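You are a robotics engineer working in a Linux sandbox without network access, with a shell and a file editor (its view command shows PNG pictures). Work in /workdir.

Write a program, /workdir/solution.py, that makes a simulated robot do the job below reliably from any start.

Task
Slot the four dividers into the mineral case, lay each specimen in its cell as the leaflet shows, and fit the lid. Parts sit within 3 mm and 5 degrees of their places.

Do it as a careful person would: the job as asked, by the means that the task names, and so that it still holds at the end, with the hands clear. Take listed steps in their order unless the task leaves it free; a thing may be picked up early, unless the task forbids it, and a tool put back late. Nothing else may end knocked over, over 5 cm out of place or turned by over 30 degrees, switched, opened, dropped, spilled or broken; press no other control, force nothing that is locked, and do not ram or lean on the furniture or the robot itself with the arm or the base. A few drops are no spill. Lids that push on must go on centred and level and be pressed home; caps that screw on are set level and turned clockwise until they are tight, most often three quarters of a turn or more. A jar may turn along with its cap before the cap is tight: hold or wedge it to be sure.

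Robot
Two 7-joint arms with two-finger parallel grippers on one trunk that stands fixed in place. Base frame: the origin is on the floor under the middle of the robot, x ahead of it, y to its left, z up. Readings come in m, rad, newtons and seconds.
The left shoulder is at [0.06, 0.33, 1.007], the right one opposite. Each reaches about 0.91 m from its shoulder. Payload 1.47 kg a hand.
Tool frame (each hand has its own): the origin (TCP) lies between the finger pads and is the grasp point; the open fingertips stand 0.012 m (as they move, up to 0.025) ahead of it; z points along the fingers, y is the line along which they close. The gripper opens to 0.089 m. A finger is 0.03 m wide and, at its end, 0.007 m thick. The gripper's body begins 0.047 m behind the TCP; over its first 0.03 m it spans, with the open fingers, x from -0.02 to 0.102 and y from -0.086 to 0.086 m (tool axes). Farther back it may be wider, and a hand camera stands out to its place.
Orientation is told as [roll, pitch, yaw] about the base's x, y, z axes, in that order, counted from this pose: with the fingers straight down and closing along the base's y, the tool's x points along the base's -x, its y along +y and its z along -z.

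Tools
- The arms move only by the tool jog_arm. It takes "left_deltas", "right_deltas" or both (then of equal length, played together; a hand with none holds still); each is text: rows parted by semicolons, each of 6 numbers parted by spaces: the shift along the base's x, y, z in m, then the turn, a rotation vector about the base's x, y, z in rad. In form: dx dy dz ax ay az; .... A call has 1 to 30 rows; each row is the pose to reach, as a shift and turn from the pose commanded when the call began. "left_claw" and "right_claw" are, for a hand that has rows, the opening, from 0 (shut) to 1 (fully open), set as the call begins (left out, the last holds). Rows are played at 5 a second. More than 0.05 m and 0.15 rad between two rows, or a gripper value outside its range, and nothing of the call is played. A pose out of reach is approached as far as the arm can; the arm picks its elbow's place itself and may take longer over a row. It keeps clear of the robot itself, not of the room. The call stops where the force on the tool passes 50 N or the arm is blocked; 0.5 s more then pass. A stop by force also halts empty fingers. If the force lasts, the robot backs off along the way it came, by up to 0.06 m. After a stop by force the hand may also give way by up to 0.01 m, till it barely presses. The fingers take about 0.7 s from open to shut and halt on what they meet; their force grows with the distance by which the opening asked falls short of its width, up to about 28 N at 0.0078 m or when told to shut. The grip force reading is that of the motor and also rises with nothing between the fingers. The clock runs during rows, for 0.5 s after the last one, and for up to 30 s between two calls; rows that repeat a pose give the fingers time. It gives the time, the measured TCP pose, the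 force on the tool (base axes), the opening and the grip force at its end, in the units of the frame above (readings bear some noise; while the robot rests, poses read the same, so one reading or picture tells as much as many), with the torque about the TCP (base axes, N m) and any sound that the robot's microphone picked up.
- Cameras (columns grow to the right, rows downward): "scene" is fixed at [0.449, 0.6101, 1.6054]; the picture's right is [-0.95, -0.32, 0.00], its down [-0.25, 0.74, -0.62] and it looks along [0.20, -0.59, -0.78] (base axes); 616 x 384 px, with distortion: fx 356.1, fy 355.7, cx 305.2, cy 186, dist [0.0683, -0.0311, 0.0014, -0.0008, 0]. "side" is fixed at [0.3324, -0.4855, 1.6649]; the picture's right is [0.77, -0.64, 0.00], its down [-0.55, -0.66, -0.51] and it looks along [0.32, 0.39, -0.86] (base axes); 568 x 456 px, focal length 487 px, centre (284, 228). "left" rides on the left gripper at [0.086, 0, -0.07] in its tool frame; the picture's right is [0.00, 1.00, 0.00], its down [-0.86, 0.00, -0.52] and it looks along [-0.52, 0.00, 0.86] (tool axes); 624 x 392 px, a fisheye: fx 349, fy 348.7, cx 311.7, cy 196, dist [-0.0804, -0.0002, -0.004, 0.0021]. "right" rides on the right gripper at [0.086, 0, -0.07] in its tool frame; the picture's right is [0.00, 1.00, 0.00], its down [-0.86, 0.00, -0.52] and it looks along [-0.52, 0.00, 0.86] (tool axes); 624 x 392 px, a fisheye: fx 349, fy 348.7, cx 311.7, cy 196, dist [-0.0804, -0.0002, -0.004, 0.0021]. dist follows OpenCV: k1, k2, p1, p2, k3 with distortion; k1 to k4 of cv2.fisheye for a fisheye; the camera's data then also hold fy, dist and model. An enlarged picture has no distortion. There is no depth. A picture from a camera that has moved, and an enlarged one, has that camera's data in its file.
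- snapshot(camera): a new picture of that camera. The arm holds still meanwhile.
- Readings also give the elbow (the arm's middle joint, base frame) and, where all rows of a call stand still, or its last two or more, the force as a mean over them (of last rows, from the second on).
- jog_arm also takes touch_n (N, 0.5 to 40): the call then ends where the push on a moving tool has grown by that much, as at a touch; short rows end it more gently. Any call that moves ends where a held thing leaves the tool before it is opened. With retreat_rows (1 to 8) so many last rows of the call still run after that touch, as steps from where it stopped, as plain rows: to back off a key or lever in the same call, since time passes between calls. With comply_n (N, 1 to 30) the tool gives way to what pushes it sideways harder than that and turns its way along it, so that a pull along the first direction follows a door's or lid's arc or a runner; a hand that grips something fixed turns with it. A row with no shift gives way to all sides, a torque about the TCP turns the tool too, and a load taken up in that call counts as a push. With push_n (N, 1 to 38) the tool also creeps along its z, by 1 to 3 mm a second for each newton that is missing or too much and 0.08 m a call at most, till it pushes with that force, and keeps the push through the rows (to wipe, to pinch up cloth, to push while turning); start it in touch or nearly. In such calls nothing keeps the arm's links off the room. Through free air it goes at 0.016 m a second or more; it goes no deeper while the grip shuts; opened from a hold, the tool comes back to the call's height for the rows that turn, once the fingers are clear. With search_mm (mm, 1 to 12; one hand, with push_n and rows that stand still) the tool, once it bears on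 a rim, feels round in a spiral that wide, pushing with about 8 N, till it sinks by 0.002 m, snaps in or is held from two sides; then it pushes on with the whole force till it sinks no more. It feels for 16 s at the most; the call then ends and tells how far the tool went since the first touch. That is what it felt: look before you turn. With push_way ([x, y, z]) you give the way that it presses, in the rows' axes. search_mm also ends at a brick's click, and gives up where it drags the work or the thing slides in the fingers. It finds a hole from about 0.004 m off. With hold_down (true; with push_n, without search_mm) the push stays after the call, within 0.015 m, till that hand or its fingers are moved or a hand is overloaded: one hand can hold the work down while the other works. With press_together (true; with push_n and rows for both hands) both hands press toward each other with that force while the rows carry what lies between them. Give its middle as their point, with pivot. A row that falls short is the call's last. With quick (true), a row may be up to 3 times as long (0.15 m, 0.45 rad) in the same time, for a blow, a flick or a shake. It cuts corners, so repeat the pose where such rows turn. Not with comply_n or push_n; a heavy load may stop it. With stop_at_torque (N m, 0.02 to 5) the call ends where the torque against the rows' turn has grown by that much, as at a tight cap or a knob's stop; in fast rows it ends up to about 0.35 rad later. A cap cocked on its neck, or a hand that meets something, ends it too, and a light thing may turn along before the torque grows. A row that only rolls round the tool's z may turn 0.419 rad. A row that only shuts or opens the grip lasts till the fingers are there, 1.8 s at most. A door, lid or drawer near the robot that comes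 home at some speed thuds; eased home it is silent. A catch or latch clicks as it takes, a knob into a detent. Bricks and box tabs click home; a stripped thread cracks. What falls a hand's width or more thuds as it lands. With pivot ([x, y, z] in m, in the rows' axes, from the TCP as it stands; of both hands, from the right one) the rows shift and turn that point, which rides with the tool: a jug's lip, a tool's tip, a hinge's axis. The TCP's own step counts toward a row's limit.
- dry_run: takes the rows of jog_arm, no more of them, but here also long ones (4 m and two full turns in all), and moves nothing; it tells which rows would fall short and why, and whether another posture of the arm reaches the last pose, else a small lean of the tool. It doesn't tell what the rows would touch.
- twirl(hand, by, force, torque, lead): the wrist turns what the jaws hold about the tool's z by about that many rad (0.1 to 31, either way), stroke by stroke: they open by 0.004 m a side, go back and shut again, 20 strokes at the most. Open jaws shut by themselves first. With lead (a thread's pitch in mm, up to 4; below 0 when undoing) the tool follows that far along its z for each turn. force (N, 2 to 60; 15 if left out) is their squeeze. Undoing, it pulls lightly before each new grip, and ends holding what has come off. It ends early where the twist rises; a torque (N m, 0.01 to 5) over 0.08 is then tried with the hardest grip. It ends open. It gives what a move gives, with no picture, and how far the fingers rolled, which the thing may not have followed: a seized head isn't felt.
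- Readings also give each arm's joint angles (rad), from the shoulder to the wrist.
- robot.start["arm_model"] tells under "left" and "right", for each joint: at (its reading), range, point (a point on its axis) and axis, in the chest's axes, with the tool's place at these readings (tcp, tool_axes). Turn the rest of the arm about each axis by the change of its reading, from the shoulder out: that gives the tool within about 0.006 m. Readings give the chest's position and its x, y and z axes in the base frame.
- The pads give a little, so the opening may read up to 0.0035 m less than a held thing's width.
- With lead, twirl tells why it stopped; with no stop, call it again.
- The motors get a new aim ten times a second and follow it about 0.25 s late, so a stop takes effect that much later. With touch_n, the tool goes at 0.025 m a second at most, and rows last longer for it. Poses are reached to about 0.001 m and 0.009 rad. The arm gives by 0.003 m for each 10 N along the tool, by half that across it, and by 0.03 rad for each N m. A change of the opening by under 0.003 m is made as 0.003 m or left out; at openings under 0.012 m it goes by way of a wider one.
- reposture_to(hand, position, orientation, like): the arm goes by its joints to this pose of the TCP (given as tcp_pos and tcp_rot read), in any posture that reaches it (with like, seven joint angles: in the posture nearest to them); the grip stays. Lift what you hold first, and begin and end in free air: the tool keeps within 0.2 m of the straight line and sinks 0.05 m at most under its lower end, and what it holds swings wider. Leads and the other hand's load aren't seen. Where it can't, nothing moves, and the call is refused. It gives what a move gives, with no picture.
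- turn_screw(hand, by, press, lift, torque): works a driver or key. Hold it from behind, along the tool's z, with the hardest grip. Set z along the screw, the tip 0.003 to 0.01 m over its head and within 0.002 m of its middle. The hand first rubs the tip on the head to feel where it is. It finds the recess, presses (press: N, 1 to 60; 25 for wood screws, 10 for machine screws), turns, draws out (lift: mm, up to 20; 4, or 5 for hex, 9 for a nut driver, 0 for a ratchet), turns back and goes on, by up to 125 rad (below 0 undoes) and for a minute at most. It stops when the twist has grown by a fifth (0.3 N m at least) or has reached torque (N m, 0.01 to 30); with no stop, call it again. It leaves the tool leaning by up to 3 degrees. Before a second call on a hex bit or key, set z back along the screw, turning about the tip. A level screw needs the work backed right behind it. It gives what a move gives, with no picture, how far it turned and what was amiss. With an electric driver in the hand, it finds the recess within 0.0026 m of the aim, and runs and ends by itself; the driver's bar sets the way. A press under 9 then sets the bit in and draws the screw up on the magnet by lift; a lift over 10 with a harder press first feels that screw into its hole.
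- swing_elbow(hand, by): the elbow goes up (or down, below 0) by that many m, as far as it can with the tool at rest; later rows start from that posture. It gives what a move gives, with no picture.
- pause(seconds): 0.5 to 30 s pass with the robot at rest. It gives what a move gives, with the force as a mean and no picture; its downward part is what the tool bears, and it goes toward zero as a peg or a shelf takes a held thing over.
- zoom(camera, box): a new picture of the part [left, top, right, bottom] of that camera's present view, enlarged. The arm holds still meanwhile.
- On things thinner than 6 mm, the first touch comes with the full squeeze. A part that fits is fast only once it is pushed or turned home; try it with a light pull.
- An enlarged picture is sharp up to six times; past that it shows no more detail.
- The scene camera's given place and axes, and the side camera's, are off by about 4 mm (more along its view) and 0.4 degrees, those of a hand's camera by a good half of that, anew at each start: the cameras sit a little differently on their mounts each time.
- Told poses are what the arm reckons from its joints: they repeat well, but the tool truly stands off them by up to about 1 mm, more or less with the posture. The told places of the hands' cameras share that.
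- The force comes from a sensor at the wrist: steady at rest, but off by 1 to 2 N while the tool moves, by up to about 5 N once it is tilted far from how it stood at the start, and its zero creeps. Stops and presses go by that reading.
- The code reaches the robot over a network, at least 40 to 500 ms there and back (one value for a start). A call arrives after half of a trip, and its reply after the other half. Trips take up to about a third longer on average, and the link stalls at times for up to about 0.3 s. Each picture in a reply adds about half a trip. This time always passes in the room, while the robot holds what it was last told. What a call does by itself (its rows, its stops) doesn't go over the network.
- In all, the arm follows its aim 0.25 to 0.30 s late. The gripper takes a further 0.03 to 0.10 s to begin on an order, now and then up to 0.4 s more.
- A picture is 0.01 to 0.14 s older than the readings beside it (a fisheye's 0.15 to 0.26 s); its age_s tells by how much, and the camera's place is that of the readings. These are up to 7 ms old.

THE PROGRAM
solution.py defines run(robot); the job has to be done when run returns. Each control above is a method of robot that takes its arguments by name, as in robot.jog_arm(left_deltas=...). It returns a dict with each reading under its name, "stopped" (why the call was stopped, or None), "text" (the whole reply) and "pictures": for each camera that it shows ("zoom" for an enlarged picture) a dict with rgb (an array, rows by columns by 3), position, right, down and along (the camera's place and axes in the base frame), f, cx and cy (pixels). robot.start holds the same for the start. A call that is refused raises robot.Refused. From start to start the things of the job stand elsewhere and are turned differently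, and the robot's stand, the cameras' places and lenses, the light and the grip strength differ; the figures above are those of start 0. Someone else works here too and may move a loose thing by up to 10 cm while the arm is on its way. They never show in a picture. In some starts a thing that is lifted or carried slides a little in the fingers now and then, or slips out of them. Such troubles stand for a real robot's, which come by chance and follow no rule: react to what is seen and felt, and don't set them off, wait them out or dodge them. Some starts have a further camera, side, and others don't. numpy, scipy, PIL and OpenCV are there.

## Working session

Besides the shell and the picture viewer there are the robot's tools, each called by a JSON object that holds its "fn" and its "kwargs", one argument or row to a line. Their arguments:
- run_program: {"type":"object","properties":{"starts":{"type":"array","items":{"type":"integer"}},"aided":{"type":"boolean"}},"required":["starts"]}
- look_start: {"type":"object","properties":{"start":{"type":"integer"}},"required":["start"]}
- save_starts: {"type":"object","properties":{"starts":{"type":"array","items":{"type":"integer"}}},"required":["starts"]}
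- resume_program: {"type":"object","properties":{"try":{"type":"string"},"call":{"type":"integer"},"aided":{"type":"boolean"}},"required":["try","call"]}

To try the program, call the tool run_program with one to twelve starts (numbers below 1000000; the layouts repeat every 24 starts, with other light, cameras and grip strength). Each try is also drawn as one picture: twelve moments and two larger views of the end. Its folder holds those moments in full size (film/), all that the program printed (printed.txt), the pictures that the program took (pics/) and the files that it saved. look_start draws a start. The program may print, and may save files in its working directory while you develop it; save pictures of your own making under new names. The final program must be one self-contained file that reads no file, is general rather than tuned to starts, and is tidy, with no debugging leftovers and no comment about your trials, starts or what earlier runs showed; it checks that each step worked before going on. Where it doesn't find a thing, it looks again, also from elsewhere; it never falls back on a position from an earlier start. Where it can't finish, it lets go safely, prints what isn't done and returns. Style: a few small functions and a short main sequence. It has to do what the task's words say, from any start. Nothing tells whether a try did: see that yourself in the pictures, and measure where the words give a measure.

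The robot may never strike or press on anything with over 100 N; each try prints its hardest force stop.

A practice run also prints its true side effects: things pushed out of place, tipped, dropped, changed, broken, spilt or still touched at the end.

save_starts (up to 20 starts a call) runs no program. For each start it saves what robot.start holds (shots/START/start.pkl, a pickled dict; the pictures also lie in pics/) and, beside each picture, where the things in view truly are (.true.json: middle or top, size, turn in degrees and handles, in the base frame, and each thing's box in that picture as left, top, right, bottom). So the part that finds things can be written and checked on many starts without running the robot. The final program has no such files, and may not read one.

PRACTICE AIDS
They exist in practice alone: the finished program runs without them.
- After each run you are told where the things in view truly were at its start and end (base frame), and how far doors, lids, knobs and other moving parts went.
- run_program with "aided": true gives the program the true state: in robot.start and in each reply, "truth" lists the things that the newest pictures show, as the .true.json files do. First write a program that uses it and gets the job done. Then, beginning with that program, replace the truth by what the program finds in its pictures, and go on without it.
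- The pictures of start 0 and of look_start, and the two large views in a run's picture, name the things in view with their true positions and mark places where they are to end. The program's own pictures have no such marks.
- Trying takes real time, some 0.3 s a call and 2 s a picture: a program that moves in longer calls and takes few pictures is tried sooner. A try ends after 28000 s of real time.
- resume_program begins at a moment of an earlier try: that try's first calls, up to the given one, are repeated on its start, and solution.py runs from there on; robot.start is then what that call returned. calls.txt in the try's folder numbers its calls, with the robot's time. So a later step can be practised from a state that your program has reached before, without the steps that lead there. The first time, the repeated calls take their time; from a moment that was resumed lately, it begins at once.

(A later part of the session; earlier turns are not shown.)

```bash
cd /workdir; cat tmp/show.py; ls runs/032_start43 | grep pkl | sed -n '150,215p' | tr '\n' ' '
```

```text
import sys
exec(open('/workdir/tmp/lib.py').read())
run=sys.argv[1]; cols=int(sys.argv[2]); sc=float(sys.argv[3]); ims=[]
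for a in sys.argv[4:]:
    r=run
    if ':' in a: r,a=a.split(':')
    lo,hi=(a.split('-')*2)[:2]
    for k in range(int(lo),int(hi)+1):
        for f in glob.glob(f'/workdir/runs/{r}/{k:03d}_*.pkl'): ims.append(label(bgr(load(f)),os.path.basename(f)[:-4]))
grid(ims,cols,'/workdir/tmp/v1.png',sc)
150_meas_amethyst.pkl 151_meas_amethyst.pkl 152_meas_amethyst.pkl 153_meas_amethyst.pkl 154_meas_rhodonit.pkl 155_meas_rhodonit.pkl 156_meas_rhodonit.pkl 157_take_rhodonit.pkl 158_sight.pkl 159_sight.pkl 160_sight.pkl 161_meas_rhodonit.pkl 162_meas_rhodonit.pkl 163_meas_rhodonit.pkl 164_meas_rhodonit.pkl 165_meas_rhodonit.pkl 166_meas_obsidian.pkl 167_meas_obsidian.pkl 168_meas_obsidian.pkl 169_take_obsidian.pkl 170_sight.pkl 171_sight.pkl 172_sight.pkl 173_meas_obsidian.pkl 174_meas_obsidian.pkl 175_meas_obsidian.pkl 176_meas_obsidian.pkl 177_meas_obsidian.pkl 178_meas_calcite.pkl 179_meas_calcite.pkl 180_meas_calcite.pkl 181_take_calcite.pkl 182_sight.pkl 183_sight.pkl 184_meas_calcite.pkl 185_meas_calcite.pkl 186_meas_calcite.pkl 187_meas_case.pkl 188_meas_case.pkl 189_meas_case.pkl 190_take_calcite.pkl 191_sight.pkl 192_sight.pkl 193_sight.pkl 194_meas_calcite.pkl 195_meas_calcite.pkl 196_meas_calcite.pkl 197_meas_calcite.pkl 198_meas_calcite.pkl 199_meas_farlongd.pkl 200_meas_farlongd.pkl 201_meas_farlongd.pkl 202_meas_farlongd.pkl 203_meas_farlongd.pkl 204_take_farlongd.pkl 205_sight.pkl 206_sight.pkl 207_sight.pkl 208_meas_farlongd.pkl 209_meas_farlongd.pkl 210_meas_farlongd.pkl 211_meas_farlongd.pkl 212_meas_farlongd.pkl 213_meas_nearlong.pkl 214_meas_nearlong.pkl 215_meas_nearlong.pkl 
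```

```bash
cd /workdir; python3 tmp/show.py 032_start43 4 0.55 173-177 182-183 187-189 191-192 194-203
```

```text
(no output)
```

View /workdir/tmp/v1.png

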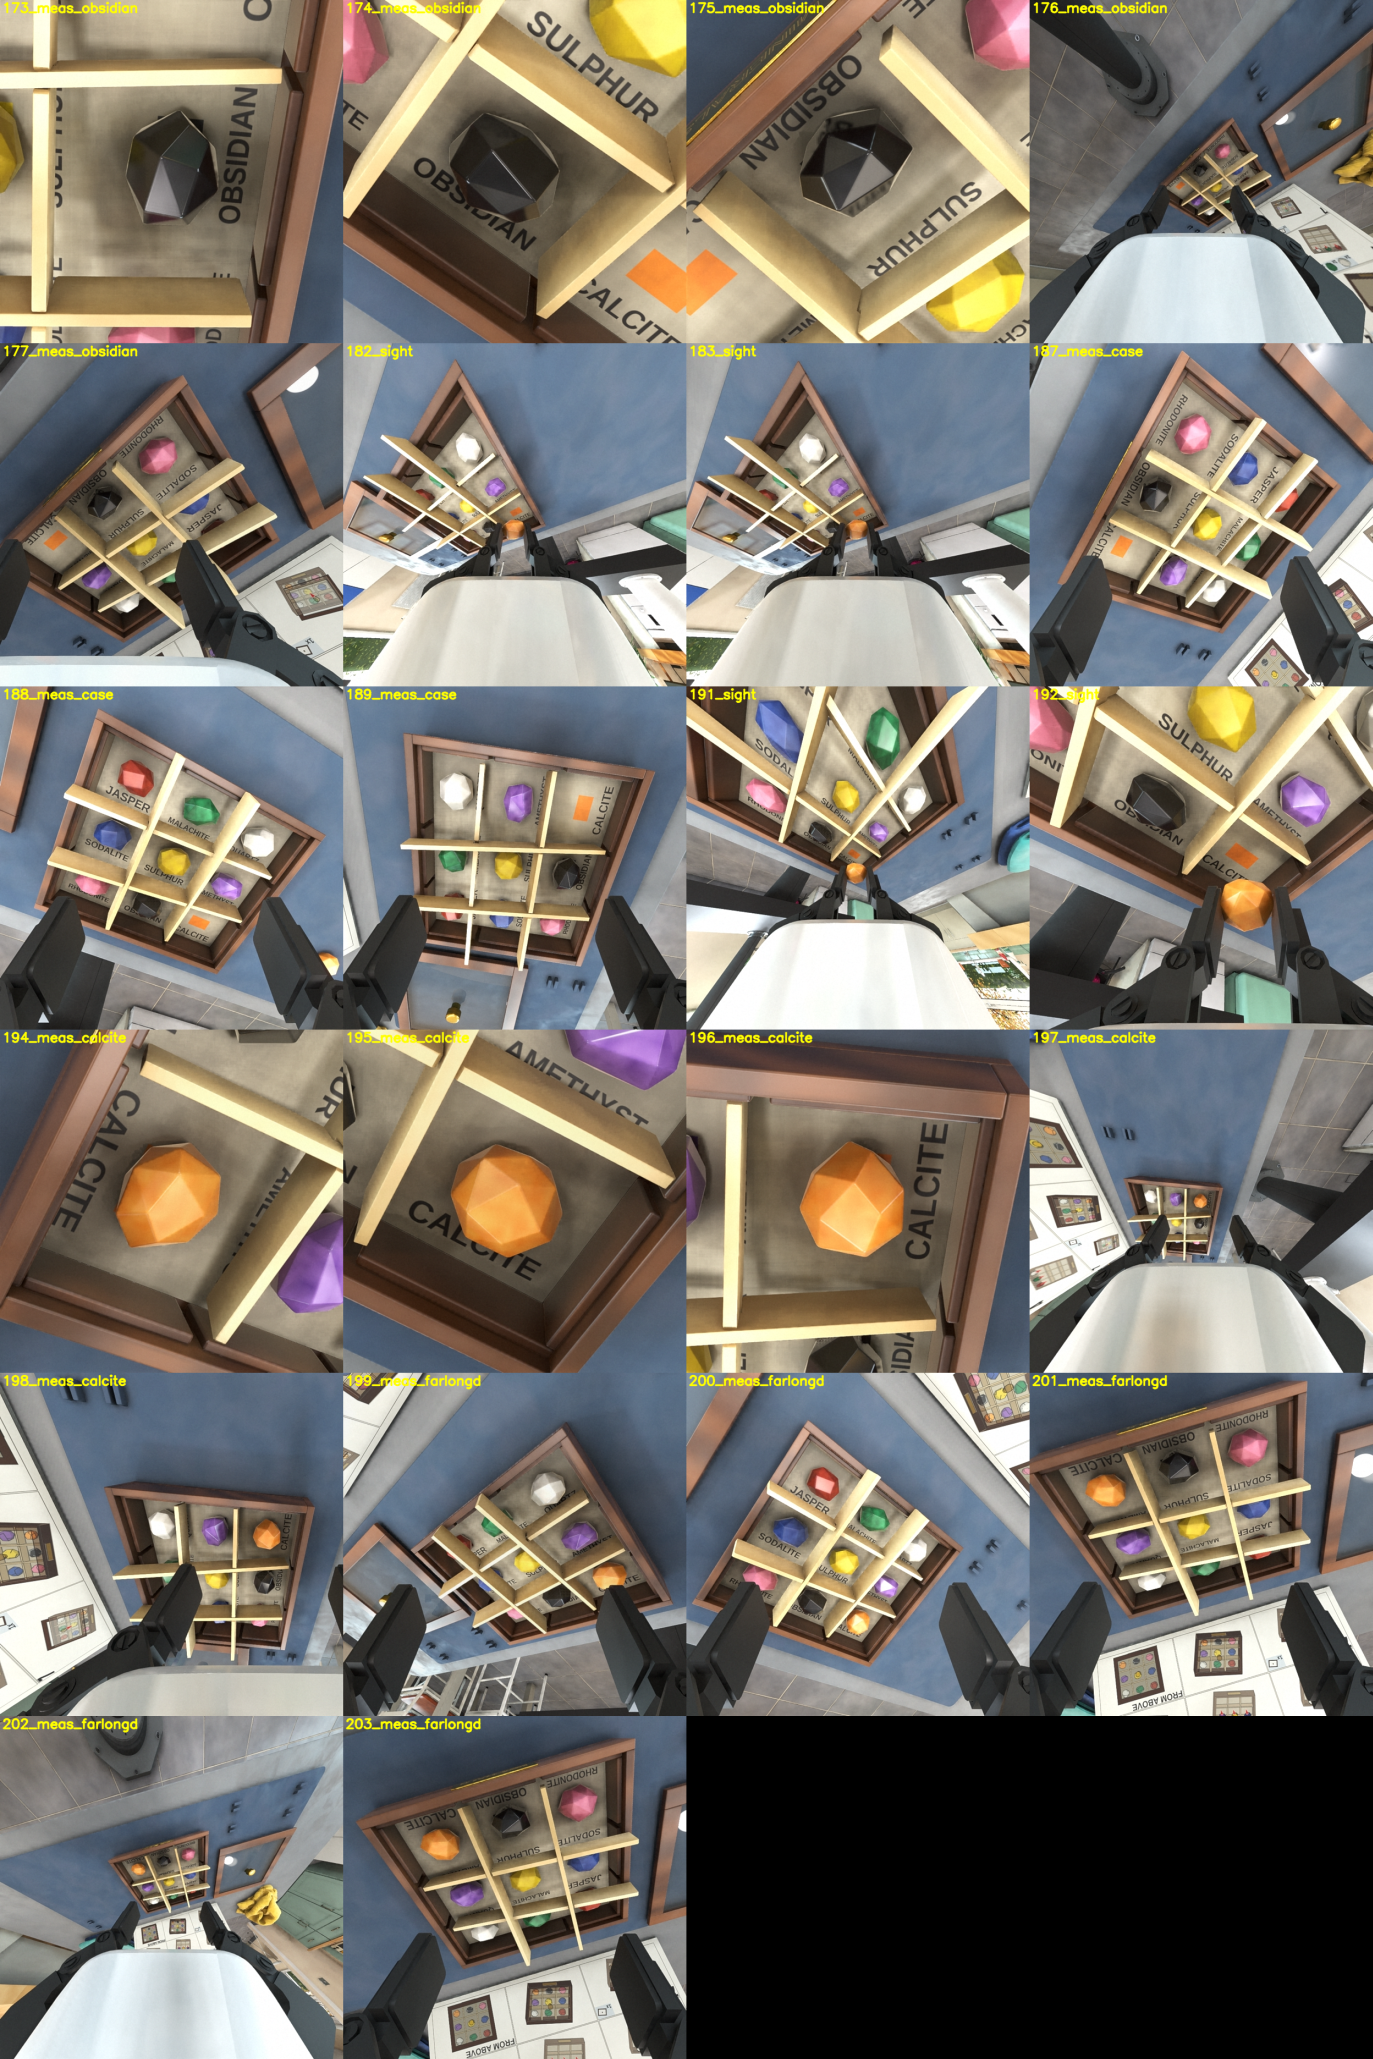

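```bash
cd /workdir; ls runs/032_start43 | grep pkl | sed -n '70,175p' | sed 's/.pkl//' | tr '\n' ' '
```

```text
070_meas_jasper 071_meas_jasper 072_take_jasper 073_sight 074_sight 075_sight 076_meas_jasper 077_meas_jasper 078_meas_jasper 079_meas_jasper 080_meas_jasper 081_meas_malachit 082_meas_malachit 083_meas_malachit 084_take_malachit 085_sight 086_sight 087_sight 088_meas_malachit 089_meas_malachit 090_meas_malachit 091_meas_malachit 092_meas_malachit 093_meas_quartz 094_meas_quartz 095_meas_quartz 096_take_quartz 097_sight 098_sight 099_sight 100_meas_quartz 101_meas_quartz 102_meas_quartz 103_meas_quartz 104_meas_quartz 105_meas_sodalite 106_meas_sodalite 107_meas_sodalite 108_take_sodalite 109_sight 110_sight 111_sight 112_meas_sodalite 113_meas_sodalite 114_meas_sodalite 115_meas_sodalite 116_meas_sodalite 117_take_sodalite 118_meas_sodalite 119_meas_sodalite 120_meas_sodalite 121_take_sodalite 122_sight 123_sight 124_sight 125_meas_sodalite 126_meas_sodalite 127_meas_sodalite 128_meas_sodalite 129_meas_sodalite 130_meas_sulphur 131_meas_sulphur 132_meas_sulphur 133_take_sulphur 134_sight 135_sight 136_sight 137_meas_sulphur 138_meas_sulphur 139_meas_sulphur 140_meas_sulphur 141_meas_sulphur 142_meas_amethyst 143_meas_amethyst 144_meas_amethyst 145_take_amethyst 146_sight 147_sight 148_sight 149_meas_amethyst 150_meas_amethyst 151_meas_amethyst 152_meas_amethyst 153_meas_amethyst 154_meas_rhodonit 155_meas_rhodonit 156_meas_rhodonit 157_take_rhodonit 158_sight 159_sight 160_sight 161_meas_rhodonit 162_meas_rhodonit 163_meas_rhodonit 164_meas_rhodonit 165_meas_rhodonit 166_meas_obsidian 167_meas_obsidian 168_meas_obsidian 169_take_obsidian 170_sight 171_sight 172_sight 173_meas_obsidian 174_meas_obsidian 175_meas_obsidian 
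```

```bash
cd /workdir; python3 tmp/show.py 032_start43 4 0.5 104 109 116 122 129 134 141 146 153 158 165 170
```

```text
(no output)
```

View /workdir/tmp/v1.png

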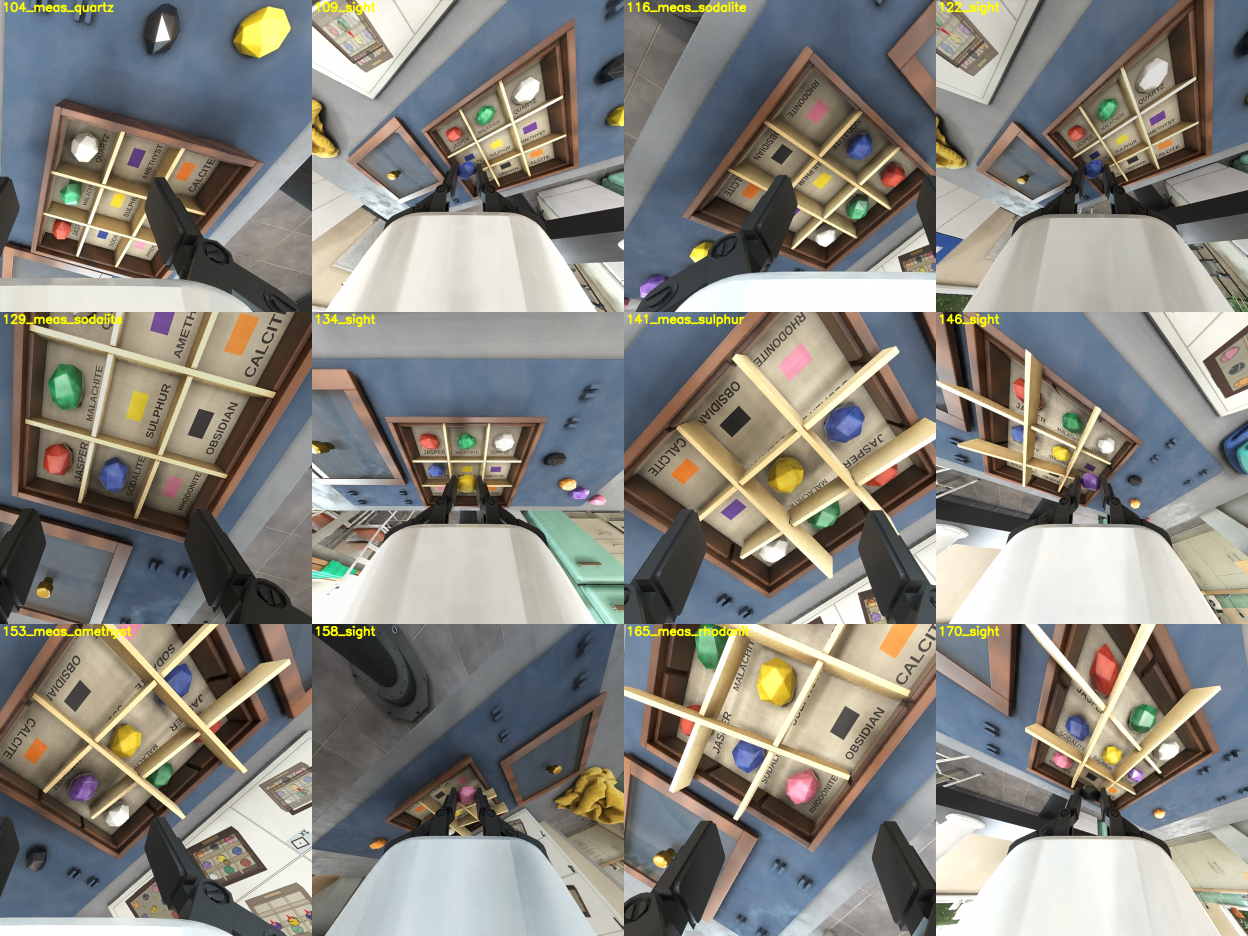

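```bash
cd /workdir; grep -n "ROUTE sulphur" runs/032_start43/log.txt; awk '/ROUTE sulphur/{p=1} p{print; n++} n>36{exit}' runs/032_start43/log.txt | cut -c1-230
```

```text
548:ROUTE sulphur right seat cost 4.4 w 34.4+15.9 take [-2.29 -0.04 -0.03] hold [-0.01  0.05 -0.  ] (18s)
ROUTE sulphur right seat cost 4.4 w 34.4+15.9 take [-2.29 -0.04 -0.03] hold [-0.01  0.05 -0.  ] (18s)
   c384 t1165 r 17 [ 0.6229 -0.1997  0.8272] [-2.29 -0.04 -0.03] err [-0.4  0.1  0.4] [-5.  0.  0.] F [-0.6, -0.4, 0.6] w 0.0501 0.1 q [ 0.7  0.6 -0.6  1.7  0.3  1.   2.3]   
   c385 look 133 take_sulphur
  refine sulphur [ 621.1 -200.5  759.3] yaw -130.9 tilt 0.3 support 0.76 d [-0.   0.9  0.3] [ 0.1 -0.1  0.1] (0s)
   c386 t1166 r 2 [ 0.6224 -0.1992  0.8175] [-2.29 -0.04 -0.03] err [-0.3  0.1  0.3] [ 4.  0. -2.] F [-0.5, -0.3, 0.5] w 0.0501 0.0 q [ 0.7  0.6 -0.5  1.7  0.4  1.   2.3]   
   c387 t1170 r 15 [ 0.621  -0.2004  0.7776] [-2.29 -0.04 -0.03] err [ 0.4 -0.3  0. ] [ 2. -1. -2.] F [-0.6, -0.5, 0.4] w 0.0501 0.0 q [ 0.7  0.7 -0.5  1.7  0.4  0.9  2.3] {'touch_n': 3.0}  
  feel 3N left 0.5 (0s)
   c388 t1171 r 2 [ 0.6211 -0.2005  0.7776] [-2.29 -0.04 -0.03] err [ 0.3 -0.2  0. ] [ 2. -1. -2.] F [-0.5, -0.4, 0.7] w 0.0345 27.9 q [ 0.7  0.7 -0.5  1.7  0.4  0.9  2.3]   
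TAKE sulphur True width 34.5 (34.4) (0s)
  aim off [ 0.1  0.2 -0. ] gap -0.3 (1s)
   c390 t1180 r 33 [0.6765 0.0056 0.8318] [-0.01  0.05 -0.  ] err [-0.  -0.3 -0.1] [ 2. -1.  0.] F [-0.7, -0.4, 0.2] w 0.0345 27.8 q [ 0.5  0.9 -0.1  1.   0.   1.1  0.5]   
   c391 look 134 sight
   c392 look 135 sight
  refine case [673.4   5.4 747.8] yaw -0.2 tilt 0.0 support 0.79 d [-0.2 -0.2 -0.2] [ 0.  -0.  -0.2] (0s)
   c393 look 136 sight
  best sulphur [676.3   5.8 812.9] yaw 0.0 tilt 1.3 support 0.78 d [-0.3  0.4 -0.5] [ 0.9 -0.4  0.1] (0s)
SIGHT sulphur True [676.3   5.8 812.9] yaw 0.0 tilt 1.3  (1s)
  aim off [ 0.1 -0.2  0. ] gap -0.3 (1s)
   c394 t1183 r 2 [0.6771 0.0055 0.8203] [-0.01  0.04 -0.02] err [ 0.1  0.2 -0.3] [-2.  1.  2.] F [-1.0, -0.2, -0.1] w 0.0345 27.5 q [ 0.5  1.  -0.1  1.   0.   1.1  0.5]   
   c395 t1189 r 32 [0.6771 0.0055 0.7827] [-0.01  0.04 -0.02] err [0.4 0.3 3. ] [-2.  1.  2.] F [-0.8, -0.5, 0.7] w 0.0345 28.1 q [ 0.5  1.  -0.1  1.   0.   1.1  0.5] {'touch_n': 2.0} SHORT ["stopped in row 30 (right hand): the fo
  feel 2N left 3.0 (0s)
   c396 t1190 r 2 [0.6772 0.0056 0.7853] [-0.01  0.04 -0.02] err [0.3 0.2 0.3] [-2.  1.  1.] F [-0.4, -0.3, 0.3] w 0.0363 0.0 q [ 0.5  1.  -0.1  1.   0.   1.1  0.5]   
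   c397 t1193 r 10 [0.6751 0.0065 0.8353] [-0.01  0.04 -0.02] err [0.2 0.2 0.5] [-1.  1.  1.] F [-0.6, 0.0, 0.0] w 0.0363 0.0 q [ 0.6  1.  -0.1  1.   0.   1.2  0.5]   
CARRY sulphur off [ 0.5  0.1 -0. ] mm [0.2 0.2 0.2] deg (3s)
   c398 t1199 r 22 [0.6716 0.0013 0.8604] [-1.43  0.08 -0.1 ] err [ 0.1  0.1 -0.3] [-1.  4.  2.] F [-0.5, -0.4, 0.3] w 0.0885 0.1 q [ 0.7  0.9 -0.3  1.   0.2  1.2  1.9]   
   c399 look 137 meas_sulphur
   c401 t1207 r 34 [0.6861 0.0011 0.8605] [0.74 0.01 0.15] err [-0.1 -0.   0.2] [-2. -3. -1.] F [-0.7, -0.5, 0.4] w 0.0885 0.0 q [ 0.4  0.9  0.1  1.   0.   1.2 -0.3]   
   c402 look 138 meas_sulphur
   c403 t1212 r 25 [0.6686 0.0017 0.8595] [ 2.41 -0.02  0.13] err [ 0.1  0.5 -0. ] [-2.  3.  3.] F [-0.8, -0.5, 0.6] w 0.0885 0.1 q [ 0.2  0.9  0.4  1.  -0.2  1.2 -1.8]   
   c404 look 139 meas_sulphur
   c405 look 140 meas_sulphur
   c406 look 141 meas_sulphur
  refine case [673.5   5.4 748.3] yaw -0.2 tilt 0.0 support 0.71 d [0.  0.  0.3] [-0. -0.  0.] (0s)
  fit sulphur [677.3   5.4 767.1] yaw 0.4 tilt 0.2 support 0.82 (0s)
  fit sulphur [677.3   5.4 767.1] yaw 0.4 tilt 0.2 support 0.82 (0s)
MEASURE sulphur True [677.3   5.4 767.1] yaw 0.4 tilt 0.2  off [0.9 0.1 0.1] mm [ 0.2 -0.   0.6] deg (1s)
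INSTALL sulphur True call 406 t 1212 (24s)
```

```bash
cd /workdir; cat src/consts.py src/geom.py src/arm.py
```

```text
UP = np.array([0, 0, 1.0])
DOWN = np.diag([1.0, -1, -1, 1])
OPEN = 0.089                  # the gripper's full opening
BOARD = 0.748                 # height of the craft board's top; the table is 8 mm lower
FLOOR, RIM = 0.0085, 0.039    # the case's floor and rim above the board
WARM = np.array([2, 0, -2.0])  # the step in log colour from the board or the table to wood
BRIGHT, YELLOW = np.array([1.3, 1.3, 1.3]), np.array([1, 4, -5.0])
HOPELESS = 100                 # the cost of a move that can't be made
RANDOM = np.random.default_rng(0)

COLOURS = {
    "board": (87, 97, 115), "table": (157, 150, 149), "lining": (235, 224, 200), "frame": (150, 105, 85),
    "quartz": (240, 236, 232), "malachite": (85, 160, 108), "jasper": (205, 85, 68), "amethyst": (170, 115, 195),
    "sulphur": (238, 222, 90), "sodalite": (105, 120, 190), "calcite": (245, 190, 115), "obsidian": (60, 55, 52),
    "rhodonite": (242, 155, 176)}
PALE = ("lining", "quartz", "calcite", "sulphur")  # what the dividers and the case's lining can look like


# ---------------------------------------------------------------- geometry

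def pose(at=(0, 0, 0), turn=(0, 0, 0)):
    """The pose with this position and rotation vector, or a stack of them."""
    at, turn = np.broadcast_arrays(np.array(at, float), np.array(turn, float))
    T = np.zeros(at.shape[:-1] + (4, 4))
    T[..., :3, :3], T[..., :3, 3], T[..., 3, 3] = Rotation.from_rotvec(turn.copy()).as_matrix(), at, 1
    return T


def turn_of(T):
    return Rotation.from_matrix(T[..., :3, :3]).as_rotvec()


def yaw_of(T):
    return np.arctan2(T[..., 1, 0] - T[..., 0, 1], T[..., 0, 0] + T[..., 1, 1])


def put(T, points):
    return np.asarray(points, float) @ np.swapaxes(T[..., :3, :3], -1, -2) + (T[:, None, :3, 3] if T.ndim > 2 else T[:3, 3])


def nudge(T, shift=(0, 0, 0), turn=(0, 0, 0)):
    """T shifted, and turned about its own origin, along the base's axes."""
    return pose(T[..., :3, 3] + shift, turn) @ pose(-T[..., :3, 3]) @ T


def blend(A, B, share):
    """The pose, or the poses, that lie this share of the way from A to B."""
    return nudge(A, np.multiply.outer(share, (B - A)[:3, 3]), np.multiply.outer(share, turn_of(B @ inv(A))))


def apart(A, B):
    """The distance and the angle between two poses."""
    return norm(A[:3, 3] - B[:3, 3]), norm(turn_of(inv(A) @ B))


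def wrap(angle):
    return (angle + np.pi) % (2 * np.pi) - np.pi


def box(size, middle=(0, 0, 0), step=np.inf):
    """The corners of a box, or a grid of points in it."""
    counts = np.maximum(np.ceil(np.divide(size, step)), 1).astype(int) + 1
    return np.array(list(product(*(np.linspace(-.5, .5, count) for count in counts)))) * size + middle


def frame(size, width, middle):
    """The four bars of a rectangular frame."""
    return [box(np.where(axis, width, size), middle + side * (np.array(size) - width) / 2 * axis)
            for axis in np.eye(3)[:2] for side in (-1, 1)]


def faces(corners):
    """The planes of a convex body, as rows of outward normal and offset."""
    return np.unique(ConvexHull(corners).equations.round(5), axis=0)


def clearance(points, solids, ample=0.01):
    """How far each set of points keeps from the solids and from all that is under them, up to what is ample."""
    flat = np.float32(points.reshape(-1, 3).T)
    gaps, least, most = np.full(flat.shape[1], ample, float), flat.min(1, initial=9), flat.max(1, initial=-9)
    for corners in solids:
        low, high = np.float32(corners.min(0) - (ample, ample, 9)), np.float32(corners.max(0) + ample)
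        if (low < most).all() and (least < high).all():
            near = np.flatnonzero(((flat > low[:, None]) & (flat < high[:, None])).all(0))
            planes = faces(np.r_[corners, corners * [1, 1, 0]])
            gaps[near] = np.minimum(gaps[near], (planes[:, :3] @ flat[:, near] + planes[:, 3:]).max(0))
    return gaps.reshape(points.shape[:-1]).min(-1)


def search(cost, size, count=2500):
    """The point of a unit cube, of so many dimensions, with about the least cost."""
    tries = RANDOM.random((count, size))
    for _ in range(7):
        best = tries[np.argsort(cost(tries))[:20]]
        steps = RANDOM.normal(size=(240, size)) * 10 ** RANDOM.uniform(-2.7, -0.7, (240, size))
        tries = np.r_[best, np.clip(np.repeat(best, 12, 0) + steps, 0, 1)]
    return best[:1]


def between(shares, *ranges):
    """The columns of shares from 0 to 1, each stretched to its range."""
    return [low + (high - low) * share for share, (low, high) in zip(shares.T, ranges)]


def tool_pose(at, heading, lean=(0, 0)):
    """A hand pointing down: its camera's side faces the heading, its fingers lean along x and y."""
    return pose(at, np.dot(lean, [(0, -1, 0), (1, 0, 0)])) @ pose(turn=np.multiply.outer(heading, UP)) @ DOWN


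def attitude(T):
    """The heading and the lean of a tool pose."""
    x, y, z = np.moveaxis(T[..., :3, 2], -1, 0)
    ratio = 1 / np.sinc(np.arctan2(np.hypot(x, y), -z) / np.pi)
    return np.stack([yaw_of(T @ DOWN), x * ratio, y * ratio], -1)


# ---------------------------------------------------------------- arms

PALM = [((0.046, 0.172, 0.06), (0.003, 0, -0.077)), ((0.09, 0.07, 0.06), (0.065, 0, -0.077)),
        ((0.11, 0.11, 0.2), (0, 0, -0.2))]          # gripper body, camera and wrist, as sizes and middles
POSTURE = [-0.7, 0.3, 0.0, 1.6, 0.0, 1.3, 0.0]      # joint angles of a resting arm


def tip(width):
    """How far the fingertips stand ahead of the TCP at this opening."""
    return 0.025 - 2.5 * (width - 0.018) ** 2


def skin(size):
    """Points on a box's broad sides, and close together round its far end."""
    end = [box((*size[:2], 0), (0, 0, size[2] / 2), step) for step in ((0.0012, 1, 1), (1, 0.0012, 1))]
    return np.unique(np.vstack([box(size, step=(0.01, 1, 0.004)), *end]), axis=0)


def fingers(width, shape=box):
    """The convex pieces of both fingers in the tool's frame, at one opening or at each of several."""
    width = np.asarray(width)[..., None]
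    return [shape(size) + np.stack([0 * width, side * (width / 2 + out), tip(width) - back], -1)
            for side in (-1, 1) for size, out, back in (((0.030, 0.007, 0.037), 0.0035, 0.0185),
                                                        ((0.015, 0.007, 0.031), 0.0102, 0.0215),
                                                        ((0.024, 0.02, 0.040), 0.008, 0.057))]


def hand(T, widths, shape=skin):
    """Points all over the fingers, the gripper's body and the wrist, for a stack of tool poses."""
    body = np.vstack([box(size, middle, 0.045) for size, middle in PALM])
    return np.concatenate([put(T, np.concatenate(fingers(widths + np.zeros(len(T)), shape), 1)), put(T, body)], 1)


def raised(T, height):
    return nudge(T, max(0, height - T[2, 3]) * UP)


def backed(T, distance=0.05):
    """A tool pose drawn back along its fingers."""
    return T @ pose(np.multiply.outer(distance, -UP))


class Arm:
    """One arm with its gripper, its camera and the part that it holds."""

    def __init__(self, robot, side):
        self.robot, self.side, self.sign = robot, side, 1 if side == "left" else -1
        self.shoulder = np.array([0.06, 0.33 * self.sign, 0]) + robot.start["chest position"]
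        self.load, self.grip, self.parked = None, None, False
        self.read(robot.start)
        self.lens, self.mount, self.aim = robot.start["pictures"][side], np.eye(4), self.pose
        self.camera = inv(self.pose) @ camera_pose(self.lens)

    def read(self, reply):
        """Take in a reply's readings. What is held goes along with the hand, unless it has slipped out."""
        self.pose = pose(reply[self.side + "_tcp_pos"])
        self.pose[:3, :3] = Rotation.from_euler("xyz", reply[self.side + "_tcp_rot"]).as_matrix() * [-1, 1, -1]
        self.width, self.joints, self.elbow = (reply[self.side + key] for key in ("_width", "_joint angles", "_elbow"))
        if self.load:
            self.load.pose = self.pose @ self.grip
            if self.width < 0.002 or "left the tool" in str(reply["stopped"]):
                self.load.pose[2, 3], self.load = BOARD + FLOOR + self.load.height, None
        return reply

    def bodies(self):
        """The convex pieces of the hand, and the forearm."""
        forearm = np.r_[box((0.13, 0.13, 0.13), put(self.pose, -0.25 * UP)), box((0.13, 0.13, 0.13), self.elbow)]
        return [put(self.pose, piece) for piece in fingers(self.width) + [box(*piece) for piece in PALM]] + [forearm]

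    def bearing(self, point):
        return np.arctan2(point[..., 1] - self.shoulder[1], point[..., 0] - self.shoulder[0])

    def room(self, T):
        """How far tool poses stay within the arm's reach and the wrist's travel; below 0 is beyond."""
        along = T[..., :3, 2]
        span = T[..., :3, 3] - 0.2468 * along - self.shoulder
        axial = (span * along).sum(-1)
        out = span - axial[..., None] * along
        stretch = np.hypot(axial, norm(out, axis=-1) - 0.076)
        roll = np.arctan2((out * T[..., :3, 1]).sum(-1), (out * T[..., :3, 0]).sum(-1))
        bend = 2 * stretch - 0.245 - np.arcsin(axial / norm(span, axis=-1))
        return np.min([0.644 - stretch, (2.75 - abs(roll)) / 10, (bend - 0.2) / 10, (-along[..., 2] - 0.45) / 5], axis=0)

    def jog(self, poses, width=None, **how):
        """Play tool poses as rows; tells whether the arm got to the last one."""
        self.parked = False
        if width is not None:
            how[self.side + "_claw"] = float(np.clip(width / OPEN, 0, 1))
        for first in range(0, len(poses), 30):
            batch = poses[first:first + 30]
            rows = [np.r_[(T - self.aim)[:3, 3], turn_of(T @ inv(self.aim))] for T in batch]
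            how[self.side + "_deltas"] = ";".join(" ".join(f"{value:.5f}" for value in row) for row in rows)
            stopped = self.read(self.robot.jog_arm(**how))["stopped"]
            # Rows count from the commanded pose; the readings scatter round it, so they only correct it in part.
            row = min(batch, key=lambda T: np.dot(apart(T, self.pose), (1, 0.1))) if stopped else batch[-1]
            miss = np.dot(apart(row, self.pose), (1, 0.1))
            self.aim = blend(row, self.pose, 0.25 if miss < 0.003 else 1.0)
            if stopped or miss > 0.007:
                return False
        return True

    def move(self, *goals, pace=1.0, **how):
        """Go through tool poses in straight lines, turning the way that the wrist can; from the first on, a load stays high."""
        poses, last = [], np.r_[self.aim[:3, 3], attitude(self.aim)]
        middle = self.bearing(last) + self.sign * self.joints[6]
        last[3] = middle + wrap(last[3] - middle)
        for goal in goals:
            new = np.r_[goal[:3, 3], attitude(goal)]
            new[3] = self.bearing(new) + wrap(new[3] - self.bearing(new))
            step = new - last
            count = int(max(norm(step[:3]) / 0.028, (abs(step[3]) + norm(step[4:])) / 0.08) / pace) + 1
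            rows = last + np.outer((1 - np.cos(np.pi * (np.arange(count) + 1) / count)) / 2, step)
            leg = tool_pose(rows[:, :3], rows[:, 3], rows[:, 4:])
            poses.extend(map(self.over, leg) if self.load and poses else leg)
            last = new
        return self.jog(poses + poses[-1:], **how)

    def travel(self, goal, **how):
        """Go to a pose over all that stands on the table; an arm that falls short tries again from its rest."""
        for attempt in range(2):
            if attempt or abs(self.joints[2]) > 1.4:
                self.park()
            if self.move(raised(self.aim, 0.86), raised(goal, 0.86), goal, **how):
                return True
        return False

    def feel(self, goal, force, step=0.00125):
        """Go straight to a pose until the hand feels this force; tells how far short of it it ended."""
        count = int(np.dot(apart(self.aim, goal), (1, 0.1)) / step) + 1
        self.jog(blend(self.aim, goal, np.r_[np.arange(count) + 1, count] / count), touch_n=force)
        return apart(self.pose, goal)[0]

    def open_to(self, width):
        self.jog([self.aim] * 2, width)

    def let_go(self, spare, distance=0.05):
        """Open the fingers by so much and draw them back."""
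        self.load = None
        self.open_to(self.width + spare)
        self.move(backed(self.aim, distance), pace=0.2)

    def over(self, T, height=0.055):
        """A tool pose raised until all of the held part is at least this high above the board."""
        return nudge(T, max(0, BOARD + height - put(T @ self.grip, np.vstack(self.load.solids))[:, 2].min()) * UP)

    def park(self):
        """Go to a rest at the robot's side, and untwist the arm there."""
        if not self.parked:
            rest = tool_pose((0.48, 0.71 * self.sign, 1.03), 0.7 * self.sign)
            if not self.move(raised(self.aim, 0.92), rest) or abs(self.joints[2]) > 0.8:
                with suppress(self.robot.Refused):
                    self.read(self.robot.reposture_to(hand=self.side, position=rest[:3, 3].tolist(), like=POSTURE,
                                                      orientation=[0, 0, wrap(0.7 * self.sign + np.pi)]))
                    self.aim = self.pose
        self.parked = True

    def zoom(self, frame):
        return self.robot.zoom(camera=self.side, box=frame)["pictures"]["zoom"]

    def look(self, point=None, span=None):
        """An enlarged view of what lies within this span about a point, or else the camera's whole view."""
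        size = np.array(self.lens["rgb"].shape[1::-1])
        middle = half = size / 2
        if span:
            seen = put(inv(self.pose @ self.camera), point)
            half = np.clip(np.arctan(span / 2 / norm(seen)) * self.lens["f"], 52, 190)
            middle = np.clip(seen[:2] / norm(seen) * 1.03 * self.lens["f"] + middle, half, size - half)
        picture = self.zoom([int(v) for v in np.r_[middle - half, middle + half]])
        self.pose = camera_pose(picture) @ inv(self.camera)
        in_view = fingers(self.width) + [box((0.04, 0.16, 0.02), (0, 0, -0.057))]
        return View(picture, self.mount, [put(self.pose, piece) for piece in in_view])

    def facing(self, T, point, distance):
        """Tool poses shifted so that a point lies at this distance in the middle of the camera's view."""
        camera = T @ self.camera
        return nudge(T, point - camera[..., :3, 3] - (distance * camera[..., :3, 2].T).T)

    def vantage(self, point, distance, azimuth, zenith, solids):
        """A pose within reach and clear of the solids from which the camera looks at a point about that way."""
        way = np.array([np.cos(azimuth) * np.sin(zenith), np.sin(azimuth) * np.sin(zenith), -np.cos(zenith)])

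        def poses(shares):
            heading, x, y, back = between(shares, (-3.2, 3.2), (-0.9, 0.9), (-0.9, 0.9), (0, 0.25))
            return self.facing(tool_pose((0, 0, 0), heading, np.c_[x, y]), point, distance + back)

        def cost(shares):
            T = poses(shares)
            gaps = clearance(hand(nudge(T, -0.015 * UP), OPEN, box), solids)
            return (norm((T @ self.camera)[:, :3, 2] - way, axis=1) + 0.5 * (1 + T[:, 2, 2]) + 0.5 * shares[:, 3]
                    + 100 * np.maximum(0.015 - self.room(T), 0) + 1000 * (0.01 - gaps))
        return poses(search(cost, 4, 600))[0]
```

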